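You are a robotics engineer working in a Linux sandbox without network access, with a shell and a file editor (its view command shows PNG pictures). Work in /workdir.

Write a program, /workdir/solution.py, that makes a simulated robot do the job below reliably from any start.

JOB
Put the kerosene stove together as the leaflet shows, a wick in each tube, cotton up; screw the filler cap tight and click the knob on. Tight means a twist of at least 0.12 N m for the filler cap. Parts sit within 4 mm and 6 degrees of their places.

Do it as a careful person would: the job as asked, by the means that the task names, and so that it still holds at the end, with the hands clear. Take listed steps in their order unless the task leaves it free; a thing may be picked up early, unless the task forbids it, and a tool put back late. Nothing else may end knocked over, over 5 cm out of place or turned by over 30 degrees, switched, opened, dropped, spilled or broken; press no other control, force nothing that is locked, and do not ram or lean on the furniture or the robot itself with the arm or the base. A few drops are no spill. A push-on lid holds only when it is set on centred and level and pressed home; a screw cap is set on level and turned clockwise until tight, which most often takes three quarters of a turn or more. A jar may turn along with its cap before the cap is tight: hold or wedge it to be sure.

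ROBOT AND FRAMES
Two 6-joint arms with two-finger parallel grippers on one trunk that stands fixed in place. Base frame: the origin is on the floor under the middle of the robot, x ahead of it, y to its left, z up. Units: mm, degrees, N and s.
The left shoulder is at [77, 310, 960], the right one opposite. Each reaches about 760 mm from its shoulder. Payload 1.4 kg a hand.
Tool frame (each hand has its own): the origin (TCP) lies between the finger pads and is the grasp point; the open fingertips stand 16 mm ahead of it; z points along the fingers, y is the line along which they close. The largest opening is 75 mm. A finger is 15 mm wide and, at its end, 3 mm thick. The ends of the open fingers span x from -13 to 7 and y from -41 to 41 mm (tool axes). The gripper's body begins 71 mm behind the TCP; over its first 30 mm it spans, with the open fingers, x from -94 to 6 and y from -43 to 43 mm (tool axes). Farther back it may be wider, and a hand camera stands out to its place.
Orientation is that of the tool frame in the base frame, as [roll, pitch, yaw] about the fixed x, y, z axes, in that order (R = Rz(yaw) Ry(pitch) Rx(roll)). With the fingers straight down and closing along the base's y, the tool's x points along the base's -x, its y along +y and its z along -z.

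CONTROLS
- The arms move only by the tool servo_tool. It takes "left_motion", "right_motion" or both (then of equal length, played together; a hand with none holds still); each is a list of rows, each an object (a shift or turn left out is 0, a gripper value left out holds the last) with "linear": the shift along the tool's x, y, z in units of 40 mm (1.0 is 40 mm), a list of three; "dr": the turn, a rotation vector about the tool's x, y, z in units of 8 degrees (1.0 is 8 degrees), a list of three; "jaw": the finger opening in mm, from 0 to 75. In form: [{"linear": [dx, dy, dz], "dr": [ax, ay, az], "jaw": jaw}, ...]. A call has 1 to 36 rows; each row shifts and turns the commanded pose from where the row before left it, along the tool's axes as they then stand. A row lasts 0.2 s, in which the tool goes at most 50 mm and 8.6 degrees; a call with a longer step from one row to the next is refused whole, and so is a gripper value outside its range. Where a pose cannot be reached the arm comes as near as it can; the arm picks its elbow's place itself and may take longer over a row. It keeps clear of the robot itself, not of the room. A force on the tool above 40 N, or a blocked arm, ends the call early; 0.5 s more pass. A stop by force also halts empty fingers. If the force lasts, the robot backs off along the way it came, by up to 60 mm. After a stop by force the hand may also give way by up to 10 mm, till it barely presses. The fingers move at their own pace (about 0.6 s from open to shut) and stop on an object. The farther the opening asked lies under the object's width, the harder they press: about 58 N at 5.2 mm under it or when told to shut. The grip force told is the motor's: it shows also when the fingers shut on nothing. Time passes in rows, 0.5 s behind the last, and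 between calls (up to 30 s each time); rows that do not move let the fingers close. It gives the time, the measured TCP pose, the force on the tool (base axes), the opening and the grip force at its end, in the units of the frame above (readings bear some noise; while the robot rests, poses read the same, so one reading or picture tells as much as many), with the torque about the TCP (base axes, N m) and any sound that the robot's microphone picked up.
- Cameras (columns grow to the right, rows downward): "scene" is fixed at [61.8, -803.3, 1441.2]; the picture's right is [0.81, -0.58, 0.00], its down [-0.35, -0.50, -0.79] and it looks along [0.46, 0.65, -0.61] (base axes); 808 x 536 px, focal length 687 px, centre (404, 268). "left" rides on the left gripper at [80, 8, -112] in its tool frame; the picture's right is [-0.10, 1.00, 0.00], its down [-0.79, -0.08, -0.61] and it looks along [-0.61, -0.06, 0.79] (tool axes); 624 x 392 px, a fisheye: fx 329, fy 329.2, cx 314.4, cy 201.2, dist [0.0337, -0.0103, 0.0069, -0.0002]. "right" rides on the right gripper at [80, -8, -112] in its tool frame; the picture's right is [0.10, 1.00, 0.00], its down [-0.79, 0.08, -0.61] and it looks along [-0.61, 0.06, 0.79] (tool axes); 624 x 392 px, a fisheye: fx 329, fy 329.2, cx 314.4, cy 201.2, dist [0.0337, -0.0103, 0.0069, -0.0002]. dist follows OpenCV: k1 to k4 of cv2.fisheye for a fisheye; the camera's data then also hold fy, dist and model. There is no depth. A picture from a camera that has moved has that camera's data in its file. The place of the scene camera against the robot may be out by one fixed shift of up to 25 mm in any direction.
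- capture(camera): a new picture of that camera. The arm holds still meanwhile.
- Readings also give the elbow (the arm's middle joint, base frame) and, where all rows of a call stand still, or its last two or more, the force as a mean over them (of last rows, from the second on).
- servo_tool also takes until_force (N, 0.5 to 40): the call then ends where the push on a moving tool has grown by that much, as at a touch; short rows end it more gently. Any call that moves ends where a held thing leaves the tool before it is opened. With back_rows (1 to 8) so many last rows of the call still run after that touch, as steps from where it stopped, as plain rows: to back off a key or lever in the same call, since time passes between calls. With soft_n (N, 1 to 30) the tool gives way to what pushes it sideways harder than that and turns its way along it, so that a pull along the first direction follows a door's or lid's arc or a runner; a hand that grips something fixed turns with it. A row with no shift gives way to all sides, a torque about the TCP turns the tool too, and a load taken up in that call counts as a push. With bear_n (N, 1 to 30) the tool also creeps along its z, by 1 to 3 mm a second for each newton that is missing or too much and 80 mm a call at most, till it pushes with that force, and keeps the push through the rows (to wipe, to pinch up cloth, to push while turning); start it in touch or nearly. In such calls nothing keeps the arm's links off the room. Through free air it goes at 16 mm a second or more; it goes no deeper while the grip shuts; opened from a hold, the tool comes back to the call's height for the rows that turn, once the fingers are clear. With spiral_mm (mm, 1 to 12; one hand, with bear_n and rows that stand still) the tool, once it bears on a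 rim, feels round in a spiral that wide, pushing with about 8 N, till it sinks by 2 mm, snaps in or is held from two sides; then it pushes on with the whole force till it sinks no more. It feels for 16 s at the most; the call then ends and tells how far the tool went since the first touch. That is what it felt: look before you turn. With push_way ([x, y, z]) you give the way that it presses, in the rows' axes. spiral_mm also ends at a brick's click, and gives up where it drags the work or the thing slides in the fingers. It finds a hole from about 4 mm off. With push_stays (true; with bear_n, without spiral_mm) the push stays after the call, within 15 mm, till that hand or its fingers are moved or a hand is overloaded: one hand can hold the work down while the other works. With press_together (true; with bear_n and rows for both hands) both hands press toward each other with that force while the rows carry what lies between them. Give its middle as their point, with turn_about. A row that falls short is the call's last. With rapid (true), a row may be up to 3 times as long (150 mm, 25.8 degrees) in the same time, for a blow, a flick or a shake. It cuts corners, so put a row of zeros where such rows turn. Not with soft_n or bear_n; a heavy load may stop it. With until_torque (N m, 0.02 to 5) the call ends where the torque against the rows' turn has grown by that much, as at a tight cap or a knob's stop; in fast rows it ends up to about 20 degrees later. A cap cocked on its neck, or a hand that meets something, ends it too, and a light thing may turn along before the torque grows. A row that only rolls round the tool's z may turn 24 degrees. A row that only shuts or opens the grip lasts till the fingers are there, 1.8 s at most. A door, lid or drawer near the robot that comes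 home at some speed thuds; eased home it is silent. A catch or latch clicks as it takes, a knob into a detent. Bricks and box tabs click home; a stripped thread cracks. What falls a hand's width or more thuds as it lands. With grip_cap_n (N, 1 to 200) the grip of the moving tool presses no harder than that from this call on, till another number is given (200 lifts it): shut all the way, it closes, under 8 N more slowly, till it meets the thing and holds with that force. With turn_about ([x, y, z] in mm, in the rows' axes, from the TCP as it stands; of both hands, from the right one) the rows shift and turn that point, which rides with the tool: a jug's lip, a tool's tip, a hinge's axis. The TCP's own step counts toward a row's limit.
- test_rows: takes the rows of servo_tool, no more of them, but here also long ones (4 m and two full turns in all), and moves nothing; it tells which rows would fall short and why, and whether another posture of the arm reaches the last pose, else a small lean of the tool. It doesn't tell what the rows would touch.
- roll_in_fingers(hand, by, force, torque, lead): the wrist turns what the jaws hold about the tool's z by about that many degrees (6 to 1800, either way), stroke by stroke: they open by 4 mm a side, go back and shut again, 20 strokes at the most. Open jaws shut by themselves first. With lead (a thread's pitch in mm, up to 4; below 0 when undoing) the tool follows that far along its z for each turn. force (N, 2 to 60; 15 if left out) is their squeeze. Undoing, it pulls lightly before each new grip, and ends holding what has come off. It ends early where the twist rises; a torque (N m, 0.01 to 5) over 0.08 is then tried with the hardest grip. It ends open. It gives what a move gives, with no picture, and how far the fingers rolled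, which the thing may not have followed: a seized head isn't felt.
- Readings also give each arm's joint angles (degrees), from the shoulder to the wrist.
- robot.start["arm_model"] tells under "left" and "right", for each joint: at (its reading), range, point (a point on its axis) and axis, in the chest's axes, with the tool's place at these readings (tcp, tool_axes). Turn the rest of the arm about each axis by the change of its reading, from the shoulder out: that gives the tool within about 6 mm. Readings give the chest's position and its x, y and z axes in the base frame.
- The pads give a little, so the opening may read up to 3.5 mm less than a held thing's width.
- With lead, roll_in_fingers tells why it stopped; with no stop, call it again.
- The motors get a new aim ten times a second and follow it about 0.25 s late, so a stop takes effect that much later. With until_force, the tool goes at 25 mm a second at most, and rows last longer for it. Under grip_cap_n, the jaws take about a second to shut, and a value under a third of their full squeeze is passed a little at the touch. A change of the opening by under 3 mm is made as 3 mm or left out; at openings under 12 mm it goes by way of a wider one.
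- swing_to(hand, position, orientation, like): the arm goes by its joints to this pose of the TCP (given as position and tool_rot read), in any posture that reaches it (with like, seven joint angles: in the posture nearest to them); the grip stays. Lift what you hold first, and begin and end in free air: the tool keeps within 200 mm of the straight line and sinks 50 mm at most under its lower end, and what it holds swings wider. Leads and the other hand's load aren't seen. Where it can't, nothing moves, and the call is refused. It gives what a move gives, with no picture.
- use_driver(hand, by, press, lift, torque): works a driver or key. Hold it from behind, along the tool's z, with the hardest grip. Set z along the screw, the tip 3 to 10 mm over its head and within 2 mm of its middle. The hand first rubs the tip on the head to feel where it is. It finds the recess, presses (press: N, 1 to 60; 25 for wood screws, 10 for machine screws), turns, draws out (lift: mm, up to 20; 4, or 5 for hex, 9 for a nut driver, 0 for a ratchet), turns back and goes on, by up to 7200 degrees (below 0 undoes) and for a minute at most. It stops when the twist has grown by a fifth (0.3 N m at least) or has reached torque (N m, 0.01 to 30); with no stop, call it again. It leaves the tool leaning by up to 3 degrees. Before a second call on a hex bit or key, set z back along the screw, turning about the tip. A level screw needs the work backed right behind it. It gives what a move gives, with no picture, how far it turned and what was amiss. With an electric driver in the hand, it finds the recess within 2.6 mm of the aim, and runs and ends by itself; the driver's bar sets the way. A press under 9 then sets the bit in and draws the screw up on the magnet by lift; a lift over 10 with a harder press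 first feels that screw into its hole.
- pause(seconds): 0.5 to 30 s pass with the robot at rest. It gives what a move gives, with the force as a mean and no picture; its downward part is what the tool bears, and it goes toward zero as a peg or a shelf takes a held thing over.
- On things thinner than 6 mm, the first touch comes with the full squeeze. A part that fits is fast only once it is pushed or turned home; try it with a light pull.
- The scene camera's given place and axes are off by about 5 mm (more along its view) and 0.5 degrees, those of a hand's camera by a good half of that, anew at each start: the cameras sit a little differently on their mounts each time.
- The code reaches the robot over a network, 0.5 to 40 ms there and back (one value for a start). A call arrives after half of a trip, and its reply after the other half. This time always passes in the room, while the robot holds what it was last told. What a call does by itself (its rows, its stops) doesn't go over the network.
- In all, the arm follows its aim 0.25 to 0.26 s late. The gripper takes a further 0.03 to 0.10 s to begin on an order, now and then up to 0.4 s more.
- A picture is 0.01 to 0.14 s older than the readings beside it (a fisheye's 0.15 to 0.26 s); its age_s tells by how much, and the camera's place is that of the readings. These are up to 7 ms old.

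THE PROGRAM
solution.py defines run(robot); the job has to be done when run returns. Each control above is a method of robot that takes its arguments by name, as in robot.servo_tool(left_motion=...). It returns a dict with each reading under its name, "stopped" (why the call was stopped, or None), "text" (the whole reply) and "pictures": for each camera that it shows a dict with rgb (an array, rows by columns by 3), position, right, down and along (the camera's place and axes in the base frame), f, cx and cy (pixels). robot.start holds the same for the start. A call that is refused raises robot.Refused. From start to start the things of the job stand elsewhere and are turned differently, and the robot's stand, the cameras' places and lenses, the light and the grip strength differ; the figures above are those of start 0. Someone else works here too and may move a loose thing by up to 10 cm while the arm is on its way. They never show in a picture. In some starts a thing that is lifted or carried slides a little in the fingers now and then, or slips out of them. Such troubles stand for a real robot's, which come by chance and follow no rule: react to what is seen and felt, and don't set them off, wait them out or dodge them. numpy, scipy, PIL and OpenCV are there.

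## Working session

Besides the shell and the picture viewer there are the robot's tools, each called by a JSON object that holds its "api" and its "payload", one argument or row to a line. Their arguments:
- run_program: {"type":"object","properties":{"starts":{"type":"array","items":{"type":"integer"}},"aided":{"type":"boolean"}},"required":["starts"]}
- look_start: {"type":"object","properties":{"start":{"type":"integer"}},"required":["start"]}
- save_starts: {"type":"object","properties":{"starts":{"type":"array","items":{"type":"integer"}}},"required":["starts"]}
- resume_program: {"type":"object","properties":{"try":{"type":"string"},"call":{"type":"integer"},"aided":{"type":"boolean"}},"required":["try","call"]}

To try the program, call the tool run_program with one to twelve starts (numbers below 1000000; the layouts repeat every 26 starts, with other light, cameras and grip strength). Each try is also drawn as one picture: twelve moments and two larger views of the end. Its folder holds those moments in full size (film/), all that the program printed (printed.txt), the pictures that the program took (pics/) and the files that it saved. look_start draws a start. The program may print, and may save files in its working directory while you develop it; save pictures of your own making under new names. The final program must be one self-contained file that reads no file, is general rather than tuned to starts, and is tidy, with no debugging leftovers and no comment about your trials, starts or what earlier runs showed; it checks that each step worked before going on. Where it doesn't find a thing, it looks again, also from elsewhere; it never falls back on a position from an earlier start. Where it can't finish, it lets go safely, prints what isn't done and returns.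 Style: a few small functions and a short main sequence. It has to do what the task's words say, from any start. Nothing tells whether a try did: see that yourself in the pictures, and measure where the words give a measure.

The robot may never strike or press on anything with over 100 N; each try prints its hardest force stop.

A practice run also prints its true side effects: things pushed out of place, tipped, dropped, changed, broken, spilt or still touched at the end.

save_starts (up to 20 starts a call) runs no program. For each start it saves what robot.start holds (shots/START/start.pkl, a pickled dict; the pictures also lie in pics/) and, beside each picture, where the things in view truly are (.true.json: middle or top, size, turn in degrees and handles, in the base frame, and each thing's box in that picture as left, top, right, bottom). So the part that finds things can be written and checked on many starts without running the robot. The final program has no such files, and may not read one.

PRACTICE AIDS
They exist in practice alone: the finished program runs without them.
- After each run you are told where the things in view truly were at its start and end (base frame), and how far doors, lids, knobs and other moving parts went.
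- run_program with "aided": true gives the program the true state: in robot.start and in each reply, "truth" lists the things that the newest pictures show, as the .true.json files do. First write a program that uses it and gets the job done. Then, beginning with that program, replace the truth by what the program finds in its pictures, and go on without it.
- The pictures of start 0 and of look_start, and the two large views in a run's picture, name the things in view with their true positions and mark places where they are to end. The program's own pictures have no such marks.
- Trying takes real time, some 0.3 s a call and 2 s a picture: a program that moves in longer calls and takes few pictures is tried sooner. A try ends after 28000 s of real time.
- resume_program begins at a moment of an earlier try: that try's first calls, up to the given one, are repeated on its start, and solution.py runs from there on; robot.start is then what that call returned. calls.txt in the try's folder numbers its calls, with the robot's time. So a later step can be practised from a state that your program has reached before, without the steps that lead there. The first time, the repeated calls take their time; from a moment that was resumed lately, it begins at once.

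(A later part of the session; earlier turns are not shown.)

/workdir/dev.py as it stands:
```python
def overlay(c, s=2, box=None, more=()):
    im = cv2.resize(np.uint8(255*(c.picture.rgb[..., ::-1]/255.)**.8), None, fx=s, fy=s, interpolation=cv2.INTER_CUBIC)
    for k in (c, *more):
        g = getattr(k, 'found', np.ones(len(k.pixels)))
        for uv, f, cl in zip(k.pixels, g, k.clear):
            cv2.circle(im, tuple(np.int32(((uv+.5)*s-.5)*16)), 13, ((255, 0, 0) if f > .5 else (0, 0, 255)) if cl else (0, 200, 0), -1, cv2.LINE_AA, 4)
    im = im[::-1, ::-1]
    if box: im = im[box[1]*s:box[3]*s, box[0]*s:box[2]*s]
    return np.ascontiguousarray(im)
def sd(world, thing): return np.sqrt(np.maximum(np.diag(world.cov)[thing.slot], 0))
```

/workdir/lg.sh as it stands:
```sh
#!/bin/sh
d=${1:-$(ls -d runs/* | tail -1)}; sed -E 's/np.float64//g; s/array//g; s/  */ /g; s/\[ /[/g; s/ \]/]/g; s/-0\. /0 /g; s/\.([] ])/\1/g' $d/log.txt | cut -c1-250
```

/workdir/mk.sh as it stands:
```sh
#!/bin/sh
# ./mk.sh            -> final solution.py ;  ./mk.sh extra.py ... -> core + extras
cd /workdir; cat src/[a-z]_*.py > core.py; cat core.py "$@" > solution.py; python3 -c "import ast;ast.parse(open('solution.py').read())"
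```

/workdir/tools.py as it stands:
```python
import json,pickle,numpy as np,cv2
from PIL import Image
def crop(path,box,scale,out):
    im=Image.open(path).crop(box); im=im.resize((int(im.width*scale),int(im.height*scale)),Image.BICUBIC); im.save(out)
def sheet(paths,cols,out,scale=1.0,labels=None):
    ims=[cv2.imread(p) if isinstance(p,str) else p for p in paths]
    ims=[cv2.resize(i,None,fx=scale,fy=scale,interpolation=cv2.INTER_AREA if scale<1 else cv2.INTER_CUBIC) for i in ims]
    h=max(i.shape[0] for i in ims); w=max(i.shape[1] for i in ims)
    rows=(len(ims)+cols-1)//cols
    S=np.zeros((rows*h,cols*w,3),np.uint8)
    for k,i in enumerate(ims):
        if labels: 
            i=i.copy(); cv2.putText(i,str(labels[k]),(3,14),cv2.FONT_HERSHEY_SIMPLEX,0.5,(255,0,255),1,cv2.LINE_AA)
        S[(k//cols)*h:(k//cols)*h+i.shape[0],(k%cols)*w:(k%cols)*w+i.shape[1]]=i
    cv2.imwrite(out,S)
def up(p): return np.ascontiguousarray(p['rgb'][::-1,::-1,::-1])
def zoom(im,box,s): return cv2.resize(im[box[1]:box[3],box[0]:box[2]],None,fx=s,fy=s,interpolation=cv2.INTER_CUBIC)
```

```bash
cd /workdir; cp -r src src_044; ./mk.sh dev.py xlog.py xrun.py; cat xrun.py; cat xlog.py
```

```text
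traced('tighten', lambda r, w, c: f'{c.pose[:3, 3]} {untwist(w.stove.place())}'); traced('press', lambda *a: 'ok'); traced('retreat')
_glide = Arm.glide
def glide_(a, joints, push=0, **k):
    _glide(a, joints, push, **k)
    if np.any(push): _out.write(f' [{a.reply[a.side + "_wrist_torque"][2]}]' if np.all(np.equal(push, 2)) else f' F{a.reply[a.side + "_force"][2]}z{a.place()[2, 3]:.0f}')
Arm.glide = glide_
run = guarded(run)

# ================= development logging
import pickle, time, builtins, functools, traceback
np.set_printoptions(precision=1, suppress=True, linewidth=200)
_out = open('log.txt', 'w'); _t0 = time.time()
def log(*a): builtins.print(*a, file=_out, flush=True)
def print(*a): builtins.print(*a); log('PRINT', *a)
class G_: robot = None; world = None; pic = None; cs = []; n = 0; S = None; LOG = []
def notes(r): return [l for l in r['text'].split('\n') if not l.startswith(('left_', 'right_', 'chest', 'clock')) and 'joints allow' not in l]
class Spy:
    def __init__(s, robot): s.r = robot; s.start = robot.start; s.truth = robot.start.get('truth'); s.n = 0; s.last = None; s.Refused = robot.Refused; G_.robot = s
    def capture(s, camera):
        c = s.r.capture(camera=camera); s.n += 1; s.truth = c.get('truth'); s.last = dict(c['pictures'][camera]); return c
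    def __getattr__(s, k):
        def f(**kw):
            s.n += 1; r = getattr(s.r, k)(**kw)
            if r.get('stopped') or notes(r): log('   NOTE call', s.n, r['stopped'], notes(r), *([r['left_joint angles'], r['right_joint angles']] if r['stopped'] else []))
            return r
        return f
def nm(t): return getattr(t, 'name', None) or {id(STOVE): 'stove', id(BOARD): 'board', id(RACK): 'rack'}.get(id(t.shape), 'finger')
def flush_pic():
    if G_.old:
        n, cs = G_.prev
        cs = cs + G_.old; cv2.imwrite(f'o{n:03d}.jpg', overlay(cs[0], 2, None, cs[1:]), [1, 70])
    if G_.cs: cv2.imwrite(f'o{G_.n:03d}.jpg', overlay(G_.cs[0], 2, None, G_.cs[1:]), [1, 70])
    G_.prev = G_.n, G_.cs; G_.cs = []; G_.old = []
G_.old = []
_look = Arm.look
def look_(a):
    flush_pic(); p = _look(a); G_.n += 1; G_.pic = p; G_.world = a.world; G_.fresh = a; return p
Arm.look = look_
def terr(part):
    if not G_.robot.truth or not hasattr(part, 'name') or G_.S is None: return ''
    key = part.name.split()[-1] if not part.name.startswith('wick') else 'wick'
    key = {'sleeve': part.name.split()[0]}.get(key, key)
    m = part.middle(); m = apply(inv(part.world.stove.place()), m)[0] if norm(m[:2]) < 135 else m
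    c = [(np.array(t['centre']) - G_.S - m, t['tilt']) for t in G_.robot.truth if key in t['name']]
    if not c: return ''
    e, t = min(c, key=lambda c: norm(c[0])); return f'true{e} t{t}/{tilt_of(part.place()):.0f}'
_see = World.see; _match = World.match
def match_(w, *a, **k):
    c = _match(w, *a, **k); G_.ms.append(c); return c
G_.ms = []; World.match = match_
def see_(w, ps, things, *a, **k):
    G_.ms = []; pb = things[0].pose; arm = ps[0].camera.carrier; ab = arm.place(); qs = _see(w, ps, things, *a, **k)
    cs = [[m for m in G_.ms if m.quality == q][-1] for q in qs]; G_.cs += [c for c in cs if c.picture is G_.pic]; c = cs[0]
    for o in cs:
        if o.picture is not G_.pic: G_.old.append(o)
    if things[0] is w.stove:
        d = G_.robot.last; d.update(h=arm.side, jaw=arm.width, truth=G_.robot.truth, tool=arm.place(), cam=arm.camera.place(), n=G_.n, things={nm(t): t.place() for t in w.found() if hasattr(t, 'name') or t is w.stove}); d['rgb'] = None; d['call'] = G_.robot.n; G_.LOG.append(d)
        if qs[0] < .5 or c is not G_.ms[1]: log(f'    p{G_.n} c{G_.robot.n} {arm.side} stove', *[f'{m.quality:.2f}' for m in G_.ms], untwist(inv(ab) @ arm.place()), untwist(w.stove.place()))
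    else: log(f'    p{G_.n} c{G_.robot.n} {"".join(p.camera.carrier.side[0] for p in ps)} {nm(things[0])}', *[f'{m.quality:.2f}' + '*' * (m in cs and len(G_.ms) > len(ps)) for m in G_.ms], 'd', untwist(inv(pb) @ things[0].pose), 'at', things[0].middle(), terr(things[0]))
    return qs
World.see = see_; KEEP = True
def traced(name, show=lambda r, *a: ''):
    f = globals()[name]
    def g(*a, **k):
        t = time.time(); log(f'> {name} c{G_.robot.n}', *[nm(x) for x in a if isinstance(x, Thing)], *[x.side for x in a if isinstance(x, Arm)])
        r = f(*a, **k); s = show(r, *a)
        if not isinstance(s, str) or s: log(f'< {name} {time.time() - t:.1f}s', s)
        return r
    globals()[name] = g
def lean_of(T): return f'(yaw {np.arctan2(-T[0,1],T[1,1])/RAD:.0f} lean {np.arctan2(-T[2,0],-T[2,2])/RAD:.0f})'
traced('plan', lambda r, w, p, *a: 'none' if not r else f'{r[0].side} pick{lean_of(r[1] @ p.grip)} place{lean_of(r[2] @ p.grip)} pad {(p.grip @ frame(PAD * Z))[:3, 3]} w {p.width}+{p.play} final {r[3]} {r[2][:3, 3]}')
traced('pick', lambda r, arm, *a: f'width {arm.width} force {arm.reply[arm.side + "_finger_force"]}')
traced('insert', lambda r, arm, part: f'eyes {len(r)} {lean_of(arm.place())} at {untwist(inv(part.base.place() @ part.seat) @ part.place())} sag {arm.sag.ravel()}')
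traced('seated', lambda r, e, part: f'{r} {untwist(inv(part.seat) @ part.pose)}')
traced('find_wick', lambda r, w, p: 'none' if p.pose is None else f'{p.middle()} {p.pose[:3, 2]} {terr(p)}'); traced('set_down'); traced('survey', lambda r, w, ps, *a: ' '.join(p.name.split()[0] + ('-' if p.pose is None else '+') for p in ps)); traced('find_stove', lambda r, w: -w.stand.pose[:3, 3])
_identify = identify
def identify(picture, part, least):
    v = _identify(picture, part, least)
    if part.pose is not None:
        G_.cs.append(_match(part.world, picture, [part]))
        log(f'    p{G_.n} identify {part.name} {v:.2f}', part.middle(), terr(part))
    return v
def state(a, tag=''):
    r = a.reply
    log(f'  [{tag}] c{a.robot.n} p', a.place()[:3, 3], 'lead', a.solve(a.order) - a.joints, 'F', r[a.side + '_force'], 'T', r[a.side + '_wrist_torque'], 'w', a.width, r[a.side + '_finger_force'])
def origin(robot):
    wk = [t['centre'] for t in robot.start.get('truth') or () if t['name'] == 'stove wick']
    if wk: G_.S = np.array([wk[0][0] + 160, min(x[1] for x in wk) - 69, 752.]); log('S', G_.S, len(wk))
def guarded(body):
    def run(robot):
        origin(robot)
        try: body(Spy(robot))
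        except Exception: log(traceback.format_exc()); raise
        finally: flush_pic(); pickle.dump(G_.LOG, open('log.pkl', 'wb')); log(f'END {time.time() - _t0:.0f}s cpu {time.process_time():.0f}s calls {G_.robot.n} pics {G_.n}')
    return run
def adopt(parts):
    for t in G_.robot.truth or ():
        for part in parts:
            key = {'sleeve': part.name.split()[0]}.get(part.name.split()[-1], part.name.split()[-1])
            if key in t['name'] and part.pose is None:
                part.put(frame(np.array(t['centre']) - G_.S, (t['yaw'] + 90 * (key == 'support')) * Z) @ spin(Y, t['tilt']) @ frame(-part.shape.middle), (1, 1, 0, 0, 0, 0))
```

{"api": "run_program", "payload": {
  "starts": [295,310,293,336,337,328,326,312],
  "aided": true
}}

```text
start 295: the program ran to its end; ended at 2121 s after 786 calls; force stops 0; side effects: none; picture: runs/044_start295/film.png
truly, at the start (base frame, mm): stove wick middle [375.0, 205.0, 778.0], turned -90.0 degrees; stove wick middle [375.0, 167.0, 778.0], turned -90.0 degrees; stove wick middle [375.0, 129.0, 778.0], turned -90.0 degrees; stove wick middle [375.0, 91.0, 778.0], turned -90.0 degrees; stove wick middle [375.0, 53.0, 778.0], turned -90.0 degrees; stove wick middle [375.0, 15.0, 778.0], turned -90.0 degrees; stove wick middle [375.0, -23.0, 778.0], turned -90.0 degrees; stove wick middle [375.0, -61.0, 778.0], turned -90.0 degrees; inner burner sleeve middle [557.0, -616.0, 770.0], turned -175.0 degrees; outer burner sleeve middle [397.0, -483.0, 800.0], turned 162.0 degrees; heat shield middle [573.0, -367.0, 808.0], turned 25.0 degrees; flame spreader middle [420.0, -295.0, 766.0], turned -90.0 degrees; pan support middle [553.0, 164.0, 765.0], turned -117.0 degrees; filler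 cap middle [325.0, -105.0, 761.0], turned 123.0 degrees; lever knob middle [302.0, 64.0, 751.0], turned -175.0 degrees; cream work board middle [490.0, -130.0, 753.0], turned -90.0 degrees
truly, at the end (base frame, mm): inner burner sleeve middle [535.0, -130.0, 871.0], turned -66.0 degrees; outer burner sleeve middle [535.0, -129.0, 875.0], turned -113.0 degrees; heat shield middle [536.0, -130.0, 883.0], turned 76.0 degrees; flame spreader middle [534.0, -130.0, 921.0], turned -70.0 degrees; pan support middle [535.0, -130.0, 960.0], turned -90.0 degrees; filler cap middle [445.0, -101.0, 845.0], turned 62.0 degrees; lever knob middle [426.0, -185.0, 832.0], turned 117.0 degrees
the inner sleeve is not where it was; trying again

start 310: the program ran to its end; ended at 2081 s after 788 calls; force stops 0; side effects: none; picture: runs/044_start310/film.png
truly, at the start (base frame, mm): stove wick middle [325.0, 255.0, 778.0], turned -90.0 degrees; stove wick middle [325.0, 217.0, 778.0], turned -90.0 degrees; stove wick middle [325.0, 179.0, 778.0], turned -90.0 degrees; stove wick middle [325.0, 141.0, 778.0], turned -90.0 degrees; stove wick middle [325.0, 103.0, 778.0], turned -90.0 degrees; stove wick middle [325.0, 65.0, 778.0], turned -90.0 degrees; stove wick middle [325.0, 27.0, 778.0], turned -90.0 degrees; stove wick middle [325.0, -11.0, 778.0], turned -90.0 degrees; inner burner sleeve middle [514.0, -565.0, 769.0], turned 6.0 degrees; outer burner sleeve middle [388.0, -462.0, 800.0], turned 18.0 degrees; heat shield middle [584.0, -330.0, 808.0], turned -79.0 degrees; flame spreader middle [307.0, -149.0, 766.0], turned 171.0 degrees; pan support middle [450.0, 236.0, 765.0], turned 91.0 degrees; filler cap middle [258.0, 7.0,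 755.0], turned 114.0 degrees; lever knob middle [246.0, -74.0, 754.0], turned 176.0 degrees; stove tank middle [483.0, -80.0, 855.0], turned -90.0 degrees
truly, at the end (base frame, mm): stove wick middle [470.0, -116.0, 853.0], turned -120.0 degrees; inner burner sleeve middle [486.0, -78.0, 871.0], turned 54.0 degrees; outer burner sleeve middle [484.0, -79.0, 875.0], turned 109.0 degrees; heat shield middle [484.0, -80.0, 883.0], turned -37.0 degrees; flame spreader middle [485.0, -79.0, 921.0], turned 160.0 degrees; pan support middle [486.0, -80.0, 960.0], turned 30.0 degrees; filler cap middle [396.0, -50.0, 845.0], turned -95.0 degrees; lever knob middle [376.0, -135.0, 832.0], turned -159.0 degrees

start 293: the program ran to its end; ended at 1858 s after 720 calls; force stops 0; side effects: none; picture: runs/044_start293/film.png
truly, at the start (base frame, mm): stove wick middle [375.0, 305.0, 778.0], turned -90.0 degrees; stove wick middle [375.0, 267.0, 778.0], turned -90.0 degrees; stove wick middle [375.0, 229.0, 778.0], turned -90.0 degrees; stove wick middle [375.0, 191.0, 778.0], turned -90.0 degrees; stove wick middle [375.0, 153.0, 778.0], turned -90.0 degrees; stove wick middle [375.0, 115.0, 778.0], turned -90.0 degrees; stove wick middle [375.0, 77.0, 778.0], turned -90.0 degrees; stove wick middle [375.0, 39.0, 778.0], turned -90.0 degrees; inner burner sleeve middle [333.0, -208.0, 796.0], turned -162.0 degrees; outer burner sleeve middle [547.0, -424.0, 800.0], turned 66.0 degrees; heat shield middle [565.0, -250.0, 808.0], turned -90.0 degrees; flame spreader middle [420.0, -195.0, 766.0], turned -90.0 degrees; pan support middle [522.0, 309.0, 765.0], turned -102.0 degrees; filler cap middle [304.0, 181.0, 749.0], turned -32.0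 degrees; lever knob middle [390.0, -389.0, 763.0], turned -23.0 degrees; cream work board middle [490.0, -30.0, 753.0], turned -90.0 degrees
truly, at the end (base frame, mm): stove wick middle [519.0, -67.0, 853.0], turned -153.0 degrees; stove wick middle [571.0, -14.0, 853.0], turned -136.0 degrees; inner burner sleeve middle [533.0, -30.0, 871.0], turned 168.0 degrees; outer burner sleeve middle [533.0, -29.0, 875.0], turned 115.0 degrees; heat shield middle [534.0, -29.0, 883.0], turned -52.0 degrees; flame spreader middle [533.0, -30.0, 921.0], turned -118.0 degrees; pan support middle [534.0, -30.0, 960.0], turned -90.0 degrees; filler cap middle [444.0, -1.0, 845.0], turned -102.0 degrees; lever knob middle [426.0, -86.0, 832.0], turned 154.0 degrees
the right arm was stopped: stopped in row 7 (right hand): the held thing left the tool; the commanded pose is now the measured one; trying again

start 336: the program ran to its end; ended at 648 s after 249 calls; force stops 0; side effects: stove cap is still touched; picture: runs/044_start336/film.png
truly, at the start (base frame, mm): stove wick middle [325.0, 255.0, 778.0], turned -90.0 degrees; stove wick middle [325.0, 217.0, 778.0], turned -90.0 degrees; stove wick middle [325.0, 179.0, 778.0], turned -90.0 degrees; stove wick middle [325.0, 141.0, 778.0], turned -90.0 degrees; stove wick middle [325.0, 103.0, 778.0], turned -90.0 degrees; stove wick middle [325.0, 65.0, 778.0], turned -90.0 degrees; stove wick middle [325.0, 27.0, 778.0], turned -90.0 degrees; stove wick middle [325.0, -11.0, 778.0], turned -90.0 degrees; inner burner sleeve middle [514.0, -565.0, 769.0], turned 6.0 degrees; outer burner sleeve middle [388.0, -462.0, 800.0], turned 18.0 degrees; heat shield middle [584.0, -330.0, 808.0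], turned -79.0 degrees; flame spreader middle [307.0, -149.0, 766.0], turned 171.0 degrees; pan support middle [450.0, 236.0, 765.0], turned 91.0 degrees; filler cap middle [258.0, 7.0, 755.0], turned 114.0 degrees; lever knob middle [246.0, -74.0, 754.0], turned 176.0 degrees; stove tank middle [483.0, -80.0, 855.0], turned -90.0 degrees
truly, at the end (base frame, mm): stove wick middle [325.0, 255.0, 778.0], turned -90.0 degrees; stove wick middle [325.0, 217.0, 778.0], turned -90.0 degrees; stove wick middle [325.0, 179.0, 778.0], turned -90.0 degrees; stove wick middle [325.0, 141.0, 778.0], turned -90.0 degrees; stove wick middle [325.0, 103.0, 778.0], turned -90.0 degrees; stove wick middle [322.0, 66.0, 778.0], turned -92.0 degrees; stove wick middle [322.0, 25.0, 778.0], turned -79.0 degrees; stove wick middle [325.0, -11.0, 778.0], turned -90.0 degrees; inner burner sleeve middle [514.0, -565.0, 769.0], turned 6.0 degrees; outer burner sleeve middle [388.0, -462.0, 800.0], turned 18.0 degrees; heat shield middle [584.0, -330.0, 808.0], turned -79.0 degrees; flame spreader middle [307.0, -149.0, 766.0], turned 171.0 degrees; pan support middle [444.0, 256.0, 765.0], turned 85.0 degrees; filler cap middle [260.0, 7.0, 766.0], turned 72.0 degrees; lever knob middle [246.0, -74.0, 754.0], turned 176.0 degrees; stove tank middle [449.0, 38.0, 855.0], turned -44.0 degrees
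the filler cap does not go in; trying again
the left arm was stopped: out of reach; trying again
the left arm was stopped: out of reach; trying again
the left arm was stopped: out of reach; trying again
the left arm was stopped: out of reach; trying again
the left arm was stopped: out of reach; trying again
the left arm was stopped: out of reach; trying again
the left arm was stopped: out of reach; trying again
the left arm was stopped: out of reach; trying again
the left arm was stopped: out of reach; trying again
the left arm was stopped: out of reach; trying again
the left arm was stopped: out of reach; trying again
gave up on the filler cap. Not done: filler cap, knob, wick 1, wick 2, wick 3, wick 4, wick 5, wick 6, wick 7, wick 8, inner sleeve, flame spreader, outer sleeve, heat shield, pan support
The hands are not clear: the left arm was stopped: out of reach
The hands are not clear: the left arm was stopped: out of reach
The hands are not clear: the left arm was stopped: out of reach

start 337: the program ran to its end; ended at 2281 s after 807 calls; force stops 0; side effects: none; picture: runs/044_start337/film.png
truly, at the start (base frame, mm): stove wick middle [275.0, 205.0, 778.0], turned -90.0 degrees; stove wick middle [275.0, 167.0, 778.0], turned -90.0 degrees; stove wick middle [275.0, 129.0, 778.0], turned -90.0 degrees; stove wick middle [275.0, 91.0, 778.0], turned -90.0 degrees; stove wick middle [275.0, 53.0, 778.0], turned -90.0 degrees; stove wick middle [275.0, 15.0, 778.0], turned -90.0 degrees; stove wick middle [275.0, -23.0, 778.0], turned -90.0 degrees; stove wick middle [275.0, -61.0, 778.0], turned -90.0 degrees; inner burner sleeve middle [434.0, -611.0, 769.0], turned 1.0 degrees; outer burner sleeve middle [282.0, -483.0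, 800.0], turned -27.0 degrees; heat shield middle [484.0, -402.0, 808.0], turned 15.0 degrees; flame spreader middle [320.0, -295.0, 766.0], turned -90.0 degrees; pan support middle [424.0, 107.0, 765.0], turned 1.0 degrees; filler cap middle [233.0, 48.0, 761.0], turned 169.0 degrees; lever knob middle [245.0, -103.0, 763.0], turned 86.0 degrees; stove tank middle [433.0, -130.0, 855.0], turned -90.0 degrees
truly, at the end (base frame, mm): inner burner sleeve middle [435.0, -129.0, 871.0], turned -7.0 degrees; outer burner sleeve middle [436.0, -129.0, 875.0], turned 76.0 degrees; heat shield middle [435.0, -129.0, 883.0], turned 77.0 degrees; flame spreader middle [435.0, -129.0, 921.0], turned -79.0 degrees; pan support middle [436.0, -130.0, 960.0], turned 30.0 degrees; filler cap middle [346.0, -101.0, 845.0], turned 58.0 degrees; lever knob middle [326.0, -185.0, 832.0], turned -112.0 degrees
the inner sleeve is not where it was; trying again
the inner sleeve is not where it was; trying again

start 328: the program ran to its end; ended at 1870 s after 717 calls; force stops 0; side effects: none; picture: runs/044_start328/film.png
truly, at the start (base frame, mm): stove wick middle [325.0, 305.0, 778.0], turned -90.0 degrees; stove wick middle [325.0, 267.0, 778.0], turned -90.0 degrees; stove wick middle [325.0, 229.0, 778.0], turned -90.0 degrees; stove wick middle [325.0, 191.0, 778.0], turned -90.0 degrees; stove wick middle [325.0, 153.0, 778.0], turned -90.0 degrees; stove wick middle [325.0, 115.0, 778.0], turned -90.0 degrees; stove wick middle [325.0, 77.0, 778.0], turned -90.0 degrees; stove wick middle [325.0, 39.0, 778.0], turned -90.0 degrees; inner burner sleeve middle [485.0, -446.0, 796.0], turned -155.0 degrees; outer burner sleeve middle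 [323.0, -320.0, 800.0], turned 72.0 degrees; heat shield middle [621.0, -280.0, 807.0], turned -143.0 degrees; flame spreader middle [370.0, -195.0, 766.0], turned -90.0 degrees; pan support middle [492.0, 250.0, 765.0], turned -93.0 degrees; filler cap middle [257.0, 118.0, 755.0], turned -155.0 degrees; lever knob middle [320.0, -16.0, 763.0], turned 44.0 degrees; cream work board middle [440.0, -30.0, 753.0], turned -90.0 degrees
truly, at the end (base frame, mm): stove wick middle [523.0, -14.0, 853.0], turned -39.0 degrees; inner burner sleeve middle [484.0, -28.0, 871.0], turned -96.0 degrees; outer burner sleeve middle [484.0, -29.0, 875.0], turned 170.0 degrees; heat shield middle [484.0, -28.0, 883.0], turned -110.0 degrees; flame spreader middle [485.0, -29.0, 921.0], turned -91.0 degrees; pan support middle [485.0, -30.0, 960.0], turned -91.0 degrees; filler cap middle [396.0, 1.0, 845.0], turned 110.0 degrees; lever knob middle [376.0, -83.0, 832.0], turned 136.0 degrees
the pan support is not where it was; trying again

start 326: the program ran to its end; ended at 2023 s after 762 calls; force stops 0; side effects: none; picture: runs/044_start326/film.png
truly, at the start (base frame, mm): stove wick middle [275.0, 255.0, 778.0], turned -90.0 degrees; stove wick middle [275.0, 217.0, 778.0], turned -90.0 degrees; stove wick middle [275.0, 179.0, 778.0], turned -90.0 degrees; stove wick middle [275.0, 141.0, 778.0], turned -90.0 degrees; stove wick middle [275.0, 103.0, 778.0], turned -90.0 degrees; stove wick middle [275.0, 65.0, 778.0], turned -90.0 degrees; stove wick middle [275.0, 27.0, 778.0], turned -90.0 degrees; stove wick middle [275.0, -11.0, 778.0], turned -90.0 degrees; inner burner sleeve middle [354.0, -477.0, 796.0], turned -163.0 degrees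; outer burner sleeve middle [340.0, -358.0, 800.0], turned -175.0 degrees; heat shield middle [506.0, -406.0, 808.0], turned 123.0 degrees; flame spreader middle [320.0, -245.0, 766.0], turned -90.0 degrees; pan support middle [471.0, 163.0, 765.0], turned -177.0 degrees; filler cap middle [205.0, -349.0, 749.0], turned -37.0 degrees; lever knob middle [242.0, -204.0, 763.0], turned -163.0 degrees; stove tank middle [433.0, -80.0, 855.0], turned -90.0 degrees
truly, at the end (base frame, mm): stove wick middle [419.0, -115.0, 853.0], turned -127.0 degrees; stove wick middle [472.0, -64.0, 853.0], turned -171.0 degrees; inner burner sleeve middle [436.0, -78.0, 871.0], turned -94.0 degrees; outer burner sleeve middle [435.0, -79.0, 875.0], turned -112.0 degrees; heat shield middle [436.0, -79.0, 883.0], turned -177.0 degrees; flame spreader middle [435.0, -79.0, 921.0], turned -113.0 degrees; pan support middle [435.0, -79.0, 960.0], turned 149.0 degrees; filler cap middle [346.0, -48.0, 845.0], turned 92.0 degrees; lever knob middle [325.0, -132.0, 832.0], turned -57.0 degrees; enamel tumbler middle [495.0, 635.0, 778.0], turned -90.0 degrees

start 312: the program ran to its end; ended at 1872 s after 717 calls; force stops 0; side effects: none; picture: runs/044_start312/film.png
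truly, at the start (base frame, mm): stove wick middle [425.0, 205.0, 778.0], turned -90.0 degrees; stove wick middle [425.0, 167.0, 778.0], turned -90.0 degrees; stove wick middle [425.0, 129.0, 778.0], turned -90.0 degrees; stove wick middle [425.0, 91.0, 778.0], turned -90.0 degrees; stove wick middle [425.0, 53.0, 778.0], turned -90.0 degrees; stove wick middle [425.0, 15.0, 778.0], turned -90.0 degrees; stove wick middle [425.0, -23.0, 778.0], turned -90.0 degrees; stove wick middle [425.0, -61.0, 778.0], turned -90.0 degrees; inner burner sleeve middle [598.0, -541.0, 796.0], turned 82.0 degrees; outer burner sleeve middle [393.0, -440.0, 800.0], turned -47.0 degrees; heat shield middle [697.0, -401.0, 808.0], turned 84.0 degrees; flame spreader middle [393.0, -289.0, 766.0], turned -89.0 degrees; pan support middle [590.0, 125.0, 765.0], turned -90.0 degrees; filler cap middle [377.0, -50.0, 761.0], turned -49.0 degrees; lever knob middle [408.0, -106.0, 763.0], turned 103.0 degrees; chai holder middle [480.0, 690.0, 749.0], turned -90.0 degrees
truly, at the end (base frame, mm): outer burner sleeve middle [584.0, -129.0, 875.0], turned 51.0 degrees; heat shield middle [585.0, -129.0, 883.0], turned 116.0 degrees; flame spreader middle [584.0, -131.0, 921.0], turned -99.0 degrees; pan support middle [584.0, -131.0, 960.0], turned -90.0 degrees; filler cap middle [495.0, -101.0, 845.0], turned -129.0 degrees; lever knob middle [476.0, -185.0, 832.0], turned -102.0 degrees
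```

```bash
cd /workdir; tail -n 3 f1.txt f2.txt | cut -c1-220; grep -c '##\|blind' f1.txt f2.txt; ./lg.sh runs/044_start336 | grep -v identify | sed -n '1,140p' | cut -c1-230
```

```text
==> f1.txt <==
20: filler:l(-48,15)(-40,15)[13s] turn:r(90,45)120z12 knob:r(147,-29)(70,60)[5s] | 31s 51 calls
22: filler:r(11,20)(-20,20)[7s] turn:r(90,45)120z12 knob:r(33,41)(-54,40)*[-199.  -40.][50s] knob:r(-54,-25)(60,65)[5s] | 72s 62 calls
24: filler:r(9,-2)(140,-30)[7s] turn:r(90,45)120z12 knob:r(96,-35)(60,55)*[-175. -263.][270s] knob:r(60,-25)(80,65)[28s] | 327s 61 calls

==> f2.txt <==
21: filler:r(-65,15)(-20,15)[7s] turn:r(80,45)120z12 knob:r(-31,44)(-90,-45)[4s] | 22s 51 calls
23: filler:r(56,15)(-20,15)[7s] turn:r(80,45)120z12 knob:r(127,-34)(60,55)[5s] | 23s 52 calls
25: filler:r(89,15)(-20,15)[10s] turn:r(70,40)120z12 knob:r(86,11)(-68,10)*[-189.  -69.][40s] knob:r(112,35)(-100,-55)[6s] | 72s 66 calls
f1.txt:0
f2.txt:0
S [485 -80 752] 8
> find_stove c0
 p1 c2 l finger 0.68 0.72* d [0 0 0 0 0 0] at [-135.4 260.2 359.7] 
 p2 c4 r finger 0.63 0.63* d [0 0 0 0 0 0] at [-170.3 -168.4 358.5] 
< find_stove 85.6s [489.3 -76.6 748.5]
> survey c6
< survey 428.3s heat+ pan+ knob+ filler+ outer+ inner+ flame+
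> plan c32 filler cap
< plan 10.5s left pick(yaw -10 lean -4) place(yaw -150 lean -35) pad [0 0 12] w 29.0+16 final True [-89.1 28.9 90]
> pick c32 filler cap left
 p16 c35 l filler cap 0.70 0.70* 0.69 d [0.2 0.6 -0.3 -0.6 0.9 -0.3] at [-226.3 87.2 2.9] true[-0.7 -0.2 0.1] t33/30
 p17 c38 l filler cap 0.64 0.63* 0.68 d [0.2 0.1 0.3 0.6 -0.5 0.3] at [-226.3 87.3 3.2] true[-0.7 -0.3 -0.2] t33/31
 p18 c44 l filler cap 0.60 0.60* 0.58 d [0.1 0 0.6 -0.3 -0.4 -0.3] at [-226.6 87.3 3.7] true[-0.4 -0.3 -0.7] t32/31
 p19 c51 l filler cap 0.77 0.78* 0.78 d [0.4 -0.1 0.6 0 0.1 0] at [-228.4 90.2 35.4] true[0.4 -0.2 -1.4] t32/31
< pick 144.9s width 28.8 force 56.1
> insert c51 filler cap left
 p21 c56 rl filler cap 0.08 0.68 0.08* 0.68* 0.21 0.67 d [0.1 0 0.5 0 0.1 -0] at [-94.3 25.4 114.9] true[-0.1 -0.1 -2.9] t3/1
 p23 c63 rl filler cap 0.00 0.69 0.00 0.69* 0.00* 0.69 d [0 0 0.4 0 0.2 -0] at [-90.3 28.4 109.4] true[-0.2 -0.1 -3.4] t2/0
 p25 c67 rl filler cap 0.00 0.67 0.00 0.67* 0.00* 0.67 d [0 0 0.3 0 0.1 -0] at [-89.4 28.7 110.7] true[-0.2 -0.3 -3.7] t2/0
 p27 c70 rl filler cap 0.00 0.67 0.00 0.67* 0.00* 0.69 d [-0.1 0 0.2 -0.1 0.1 -0] at [-89.3 28 102.6] true[-0.4 0 -3.6] t0/0
 p29 c75 rl filler cap 0.00 0.68 0.00 0.68* 0.00* 0.70 d [-0.4 0.1 0.9 -0.1 1.3 -0] at [-89.4 27.3 110.2] true[-0.2 -0.5 -4.2] t0/1
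 p31 c78 rl filler cap 0.00 0.67 0.00 0.67* 0.00* 0.69 d [-0.2 0 0.3 0 0.5 -0] at [-89.3 27.5 103.8] true[-0.7 -1 -4.8] t0/1
 p33 c82 rl filler cap 0.00 0.67 0.00 0.67* 0.00* 0.67 d [0.2 0 0.4 -0.1 -0.4 -0] at [-89.2 27.6 110.1] true[-0.7 -0.4 -5.1] t1/1
 p35 c85 rl filler cap 0.00 0.69 0.00 0.68* 0.00* 0.68 d [-0.2 0 0.1 0 0.4 -0] at [-89.2 27.8 104.3] true[-0.7 -0.1 -5.3] t0/1
 p37 c92 rl filler cap 0.00 0.66 0.00 0.66* 0.00* 0.66 d [0.3 0 0 -0.1 -0.9 -0] at [-89.4 28 104.3] true[-0.6 0 -5.3] t0/2
 p39 c95 rl filler cap 0.00 0.69 0.00 0.69* 0.00* 0.69 d [-0.5 0 0 -0.1 0.4 -0] at [-89.4 28.2 104.2] true[-0.7 -0.1 -5.2] t0/1
 p41 c102 rl filler cap 0.00 0.71 0.00 0.71* 0.00* 0.69 d [0 -0.1 0.3 -0.1 0.3 0] at [-89.7 28.4 104.5] true[-0.6 0 -5.5] t0/0
 p43 c105 rl filler cap 0.00 0.69 0.00 0.69* 0.00* 0.70 d [-0.2 0 0 -0.1 0.1 0] at [-89.6 28.2 104.3] true[-0.8 0 -5.3] t0/1
PRINT the filler cap does not go in; trying again
> retreat c106
> set_down c110 filler cap left
 p44 c113 l filler cap 0.72 0.72* 0.70 d [-3.4 -0.4 -2.1 -2.1 14.8 0.2] at [-225.5 87.9 47.5] true[1.5 0.1 -2.5] t14/18
 p45 c119 l filler cap 0.76 0.76* 0.77 d [0.1 0 -0.8 0.1 0.5 0] at [-228.7 88.6 24.3] true[1.7 -0.6 -2.3] t28/31
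 p46 c123 l filler cap 0.75 0.75* 0.76 d [0 0 -0.3 0 0.2 0] at [-226.5 87.6 23.1] true[1.5 -0.6 -2.1] t28/31
 NOTE call 124 None ["left hand out of reach, approached as far as the arm can: row 5 (row 5: the arm would meet the robot's body; short by 3.0 mm and 0.0 degrees)"]
PRINT the left arm was stopped: out of reach; trying again
> retreat c124
> set_down c125 filler cap left
 p47 c127 l filler cap 0.74 0.74* 0.75 d [0 0 -0.1 0.1 0 -0] at [-225.8 89.3 40.2] true[0.8 -0.3 -1.2] t28/31
 p48 c131 l filler cap 0.76 0.76* 0.76 d [0 0 -0.2 0 0.1 0] at [-227.2 87 22.2] true[1.2 0 -2.2] t28/31
 NOTE call 132 None ["left hand out of reach, approached as far as the arm can: row 7 (row 7: the arm would meet the robot's body; short by 3.0 mm and 0.0 degrees)"]
PRINT the left arm was stopped: out of reach; trying again
> retreat c132
> set_down c133 filler cap left
 p49 c135 l filler cap 0.75 0.75* 0.76 d [0 0 -0.1 0.1 0 -0] at [-226.6 88 40.3] true[0.6 0 -1.3] t28/31
 p50 c140 l filler cap 0.73 0.72* 0.73 d [0 0 -0.1 0 0.1 0] at [-226.2 87.6 22.5] true[1.2 0.4 -2.5] t29/31
 NOTE call 141 None ["left hand out of reach, approached as far as the arm can: row 5 (row 5: the arm would meet the robot's body; short by 3.0 mm and 0.0 degrees)"]
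PRINT the left arm was stopped: out of reach; trying again
> retreat c141
> set_down c142 filler cap left
 p51 c144 l filler cap 0.72 0.72* 0.73 d [0 0 -0.1 0 0 0] at [-227.1 90.3 39.3] true[1.1 -0.3 -1.3] t28/31
 p52 c150 l filler cap 0.77 0.77* 0.79 d [0 0 -0.1 0 0.1 0] at [-227.3 88.4 20.9] true[1.3 -0.4 -0.9] t29/31
 p53 c153 l filler cap 0.74 0.74* 0.75 d [0 0 -0.1 0.1 0 0] at [-226.4 87 23.1] true[1.4 0 -2.1] t29/31
 NOTE call 154 None ["left hand out of reach, approached as far as the arm can: row 6 (row 6: the arm would meet the robot's body; short by 3.0 mm and 0.0 degrees)"]
PRINT the left arm was stopped: out of reach; trying again
> retreat c154
> set_down c155 filler cap left
 p54 c157 l filler cap 0.75 0.75* 0.76 d [0 0 0 0 0 -0] at [-227 88.7 40.5] true[1 0.3 -1.5] t29/31
 p55 c161 l filler cap 0.75 0.75* 0.76 d [0 0 0 0 0 0] at [-226.5 86.9 22.3] true[1.5 0.1 -1.3] t29/31
 NOTE call 162 None ["left hand out of reach, approached as far as the arm can: row 5 (row 5: the arm would meet the robot's body; short by 3.0 mm and 0.0 degrees)"]
PRINT the left arm was stopped: out of reach; trying again
> retreat c162
> set_down c163 filler cap left
 p56 c165 l filler cap 0.74 0.74* 0.77 d [0 0 0 0 0 -0] at [-226.6 88.1 40.8] true[0.6 -0.1 -1.8] t28/31
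 p57 c167 l filler cap 0.76 0.76* 0.77 d [0 0 0 0 0 0] at [-227.1 87.2 21.8] true[1.1 -0.2 -1.8] t28/31
 NOTE call 168 None ["left hand out of reach, approached as far as the arm can: row 6 (row 6: the arm would meet the robot's body; short by 3.0 mm and 0.0 degrees)"]
PRINT the left arm was stopped: out of reach; trying again
> retreat c168
> set_down c169 filler cap left
 p58 c171 l filler cap 0.78 0.78* 0.77 d [0 0 0 0 0 0] at [-226.9 89.3 41.6] true[0.9 -1.3 -0.6] t29/31
 p59 c177 l filler cap 0.67 0.67* 0.60 d [0 0 0 0 0 0] at [-227.7 86.3 21.9] true[0.7 -0.3 -0.9] t29/31
 p60 c180 l filler cap 0.74 0.74* 0.75 d [0 0 0 0 0 0] at [-226.4 87.2 23.6] true[1.4 -0.2 -1.6] t29/31
 NOTE call 181 None ["left hand out of reach, approached as far as the arm can: row 5 (row 5: the arm would meet the robot's body; short by 3.0 mm and 0.0 degrees)"]
PRINT the left arm was stopped: out of reach; trying again
> retreat c181
> set_down c182 filler cap left
 p61 c184 l filler cap 0.73 0.73* 0.76 d [0 0 0 0 0 -0] at [-227.2 88.5 39.6] true[0.2 -0.5 -1.6] t28/31
 p62 c190 l filler cap 0.74 0.74* 0.74 d [0 0 0 0 0 0] at [-226.5 87.2 23.3] true[1.5 -0.2 -1.3] t29/31
 NOTE call 191 None ["left hand out of reach, approached as far as the arm can: row 5 (row 5: the arm would meet the robot's body; short by 3.0 mm and 0.0 degrees)"]
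PRINT the left arm was stopped: out of reach; trying again
> retreat c191
> set_down c192 filler cap left
 p63 c194 l filler cap 0.76 0.76* 0.75 d [0 0 0 0 0 0] at [-227.1 88.8 39.9] true[1.1 0.2 -1.9] t29/31
 p64 c199 l filler cap 0.73 0.73* 0.73 d [0 0 0 0 0 0] at [-226.5 87.1 24.2] true[1.5 -0.1 -2.2] t29/31
 NOTE call 200 None ["left hand out of reach, approached as far as the arm can: row 5 (row 5: the arm would meet the robot's body; short by 3.0 mm and 0.0 degrees)"]
PRINT the left arm was stopped: out of reach; trying again
> retreat c200
> set_down c201 filler cap left
 p65 c203 l filler cap 0.77 0.77* 0.77 d [0 0 0 0 0 0] at [-227.8 89.7 40.4] true[0.8 0.3 -1.4] t29/31
 p66 c209 l filler cap 0.75 0.75* 0.74 d [0 0 0 0 0 0] at [-226.2 86.6 23.9] true[1.2 0.4 -1.9] t29/31
 NOTE call 211 None ["left hand out of reach, approached as far as the arm can: row 1 (row 1: the arm would meet the robot's body; short by 3.0 mm and 1.0 degrees)"]
PRINT the left arm was stopped: out of reach; trying again
> retreat c211
> set_down c212 filler cap left
 p67 c214 l filler cap 0.77 0.77* 0.78 d [0 0 0 0 0 0] at [-226.6 88.3 41] true[0.6 -0.3 -1] t29/31
 p68 c218 l filler cap 0.76 0.76* 0.77 d [0 0 0 0 0 0] at [-227.1 86.8 22.8] true[1.1 0.2 -1.8] t29/31
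 NOTE call 219 None ["left hand out of reach, approached as far as the arm can: row 4 (row 4: the arm would meet the robot's body; short by 3.0 mm and 0.0 degrees)"]
PRINT the left arm was stopped: out of reach; trying again
PRINT gave up on the filler cap Not done: filler cap, knob, wick 1, wick 2, wick 3, wick 4, wick 5, wick 6, wick 7, wick 8, inner sleeve, flame spreader, outer sleeve, heat shield, pan support
> retreat c219
> set_down c220 filler cap left
 p69 c222 l filler cap 0.76 0.76* 0.76 d [0 0 0 0 0 0] at [-226.8 87.8 40.3] true[0.8 0.2 -1.3] t29/31
 p70 c228 l filler cap 0.73 0.73* 0.75 d [0 0 0 0 0 0] at [-227 87.9 23] true[1 0.1 -2] t29/31
 NOTE call 229 None ["left hand out of reach, approached as far as the arm can: row 7 (row 7: the arm would meet the robot's body; short by 3.0 mm and 0.0 degrees)"]
PRINT The hands are not clear: the left arm was stopped: out of reach
> retreat c229
> set_down c230 filler cap left
 p71 c232 l filler cap 0.77 0.77* 0.78 d [0 0 0 0 0 0] at [-226.5 88.6 40.9] true[0.5 -0.6 -0.9] t29/31
 p72 c238 l filler cap 0.74 0.74* 0.76 d [0 0 0 0 0 0] at [-226.7 87.2 22.5] true[0.7 -0.2 -1.5] t29/31
 NOTE call 239 None ["left hand out of reach, approached as far as the arm can: row 5 (row 5: the arm would meet the robot's body; short by 3.0 mm and 0.0 degrees)"]
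PRINT The hands are not clear: the left arm was stopped: out of reach
> retreat c239
> set_down c240 filler cap left
 p73 c242 l filler cap 0.76 0.76* 0.77 d [0 0 0 0 0 0] at [-227.2 89.1 40.3] true[1.2 -0.1 -1.3] t29/31
 p74 c248 l filler cap 0.74 0.74* 0.75 d [0 0 0 0 0 0] at [-226.7 87.4 23] true[0.7 -0.4 -2] t29/31
 NOTE call 249 None ["left hand out of reach, approached as far as the arm can: row 5 (row 5: the arm would meet the robot's body; short by 3.0 mm and 0.0 degrees)"]
PRINT The hands are not clear: the left arm was stopped: out of reach
END 1852s cpu 207s calls 249 pics 74
```

View /workdir/runs/044_start336/film.png

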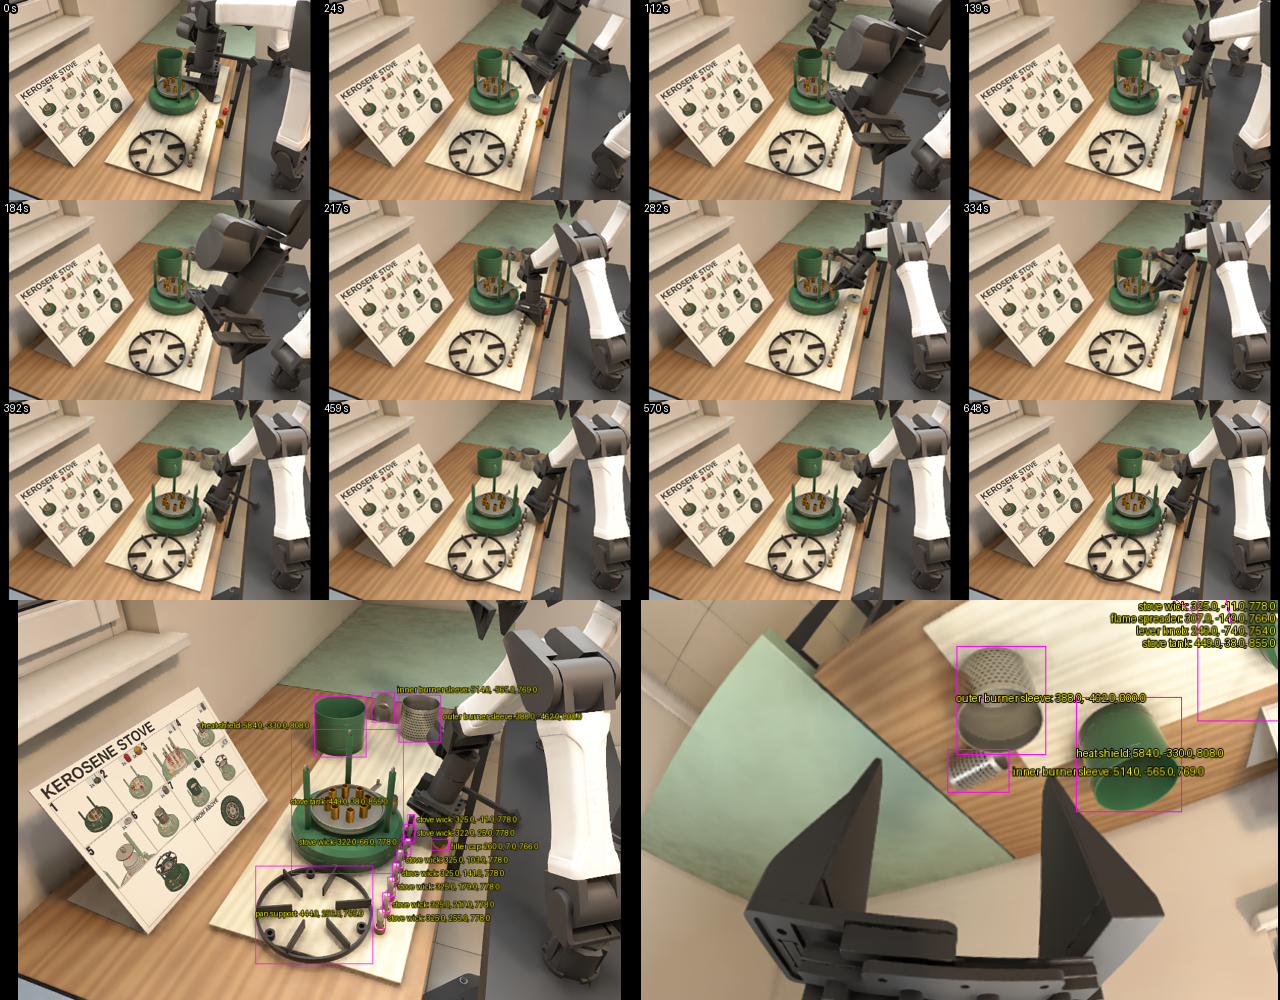

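```bash
cd /workdir; cat pv.py; ls runs/044_start336 | head -20; python3 - <<'E'
import cv2,numpy as np
ims=[cv2.imread(f'runs/044_start336/o{n:03d}.jpg') for n in (20,21,26,27)]
ims=[cv2.resize(i,(780,490)) for i in ims]
cv2.imwrite('v/a.png',np.vstack([np.hstack(ims[:2]),np.hstack(ims[2:])]))
E
```

```text
"""pv.py run n1 n2 ...: sheet of raw hand pictures (upright)"""
import sys, glob, cv2
from tools import sheet
fs = sorted(glob.glob(f'runs/{sys.argv[1]}/pics/*_*t.png'), key=lambda f: int(f.split('/')[-1].split('_')[0]))
sheet([cv2.imread(fs[int(n) + 1])[::-1, ::-1].copy() for n in sys.argv[2:]], 3 if len(sys.argv) > 6 else 2, 'v/a.png', .8, labels=sys.argv[2:])
calls.txt
film
film.png
log.pkl
log.txt
o001.jpg
o002.jpg
o003.jpg
o004.jpg
o005.jpg
o006.jpg
o007.jpg
o008.jpg
o009.jpg
o010.jpg
o011.jpg
o012.jpg
o013.jpg
o014.jpg
o015.jpg
```

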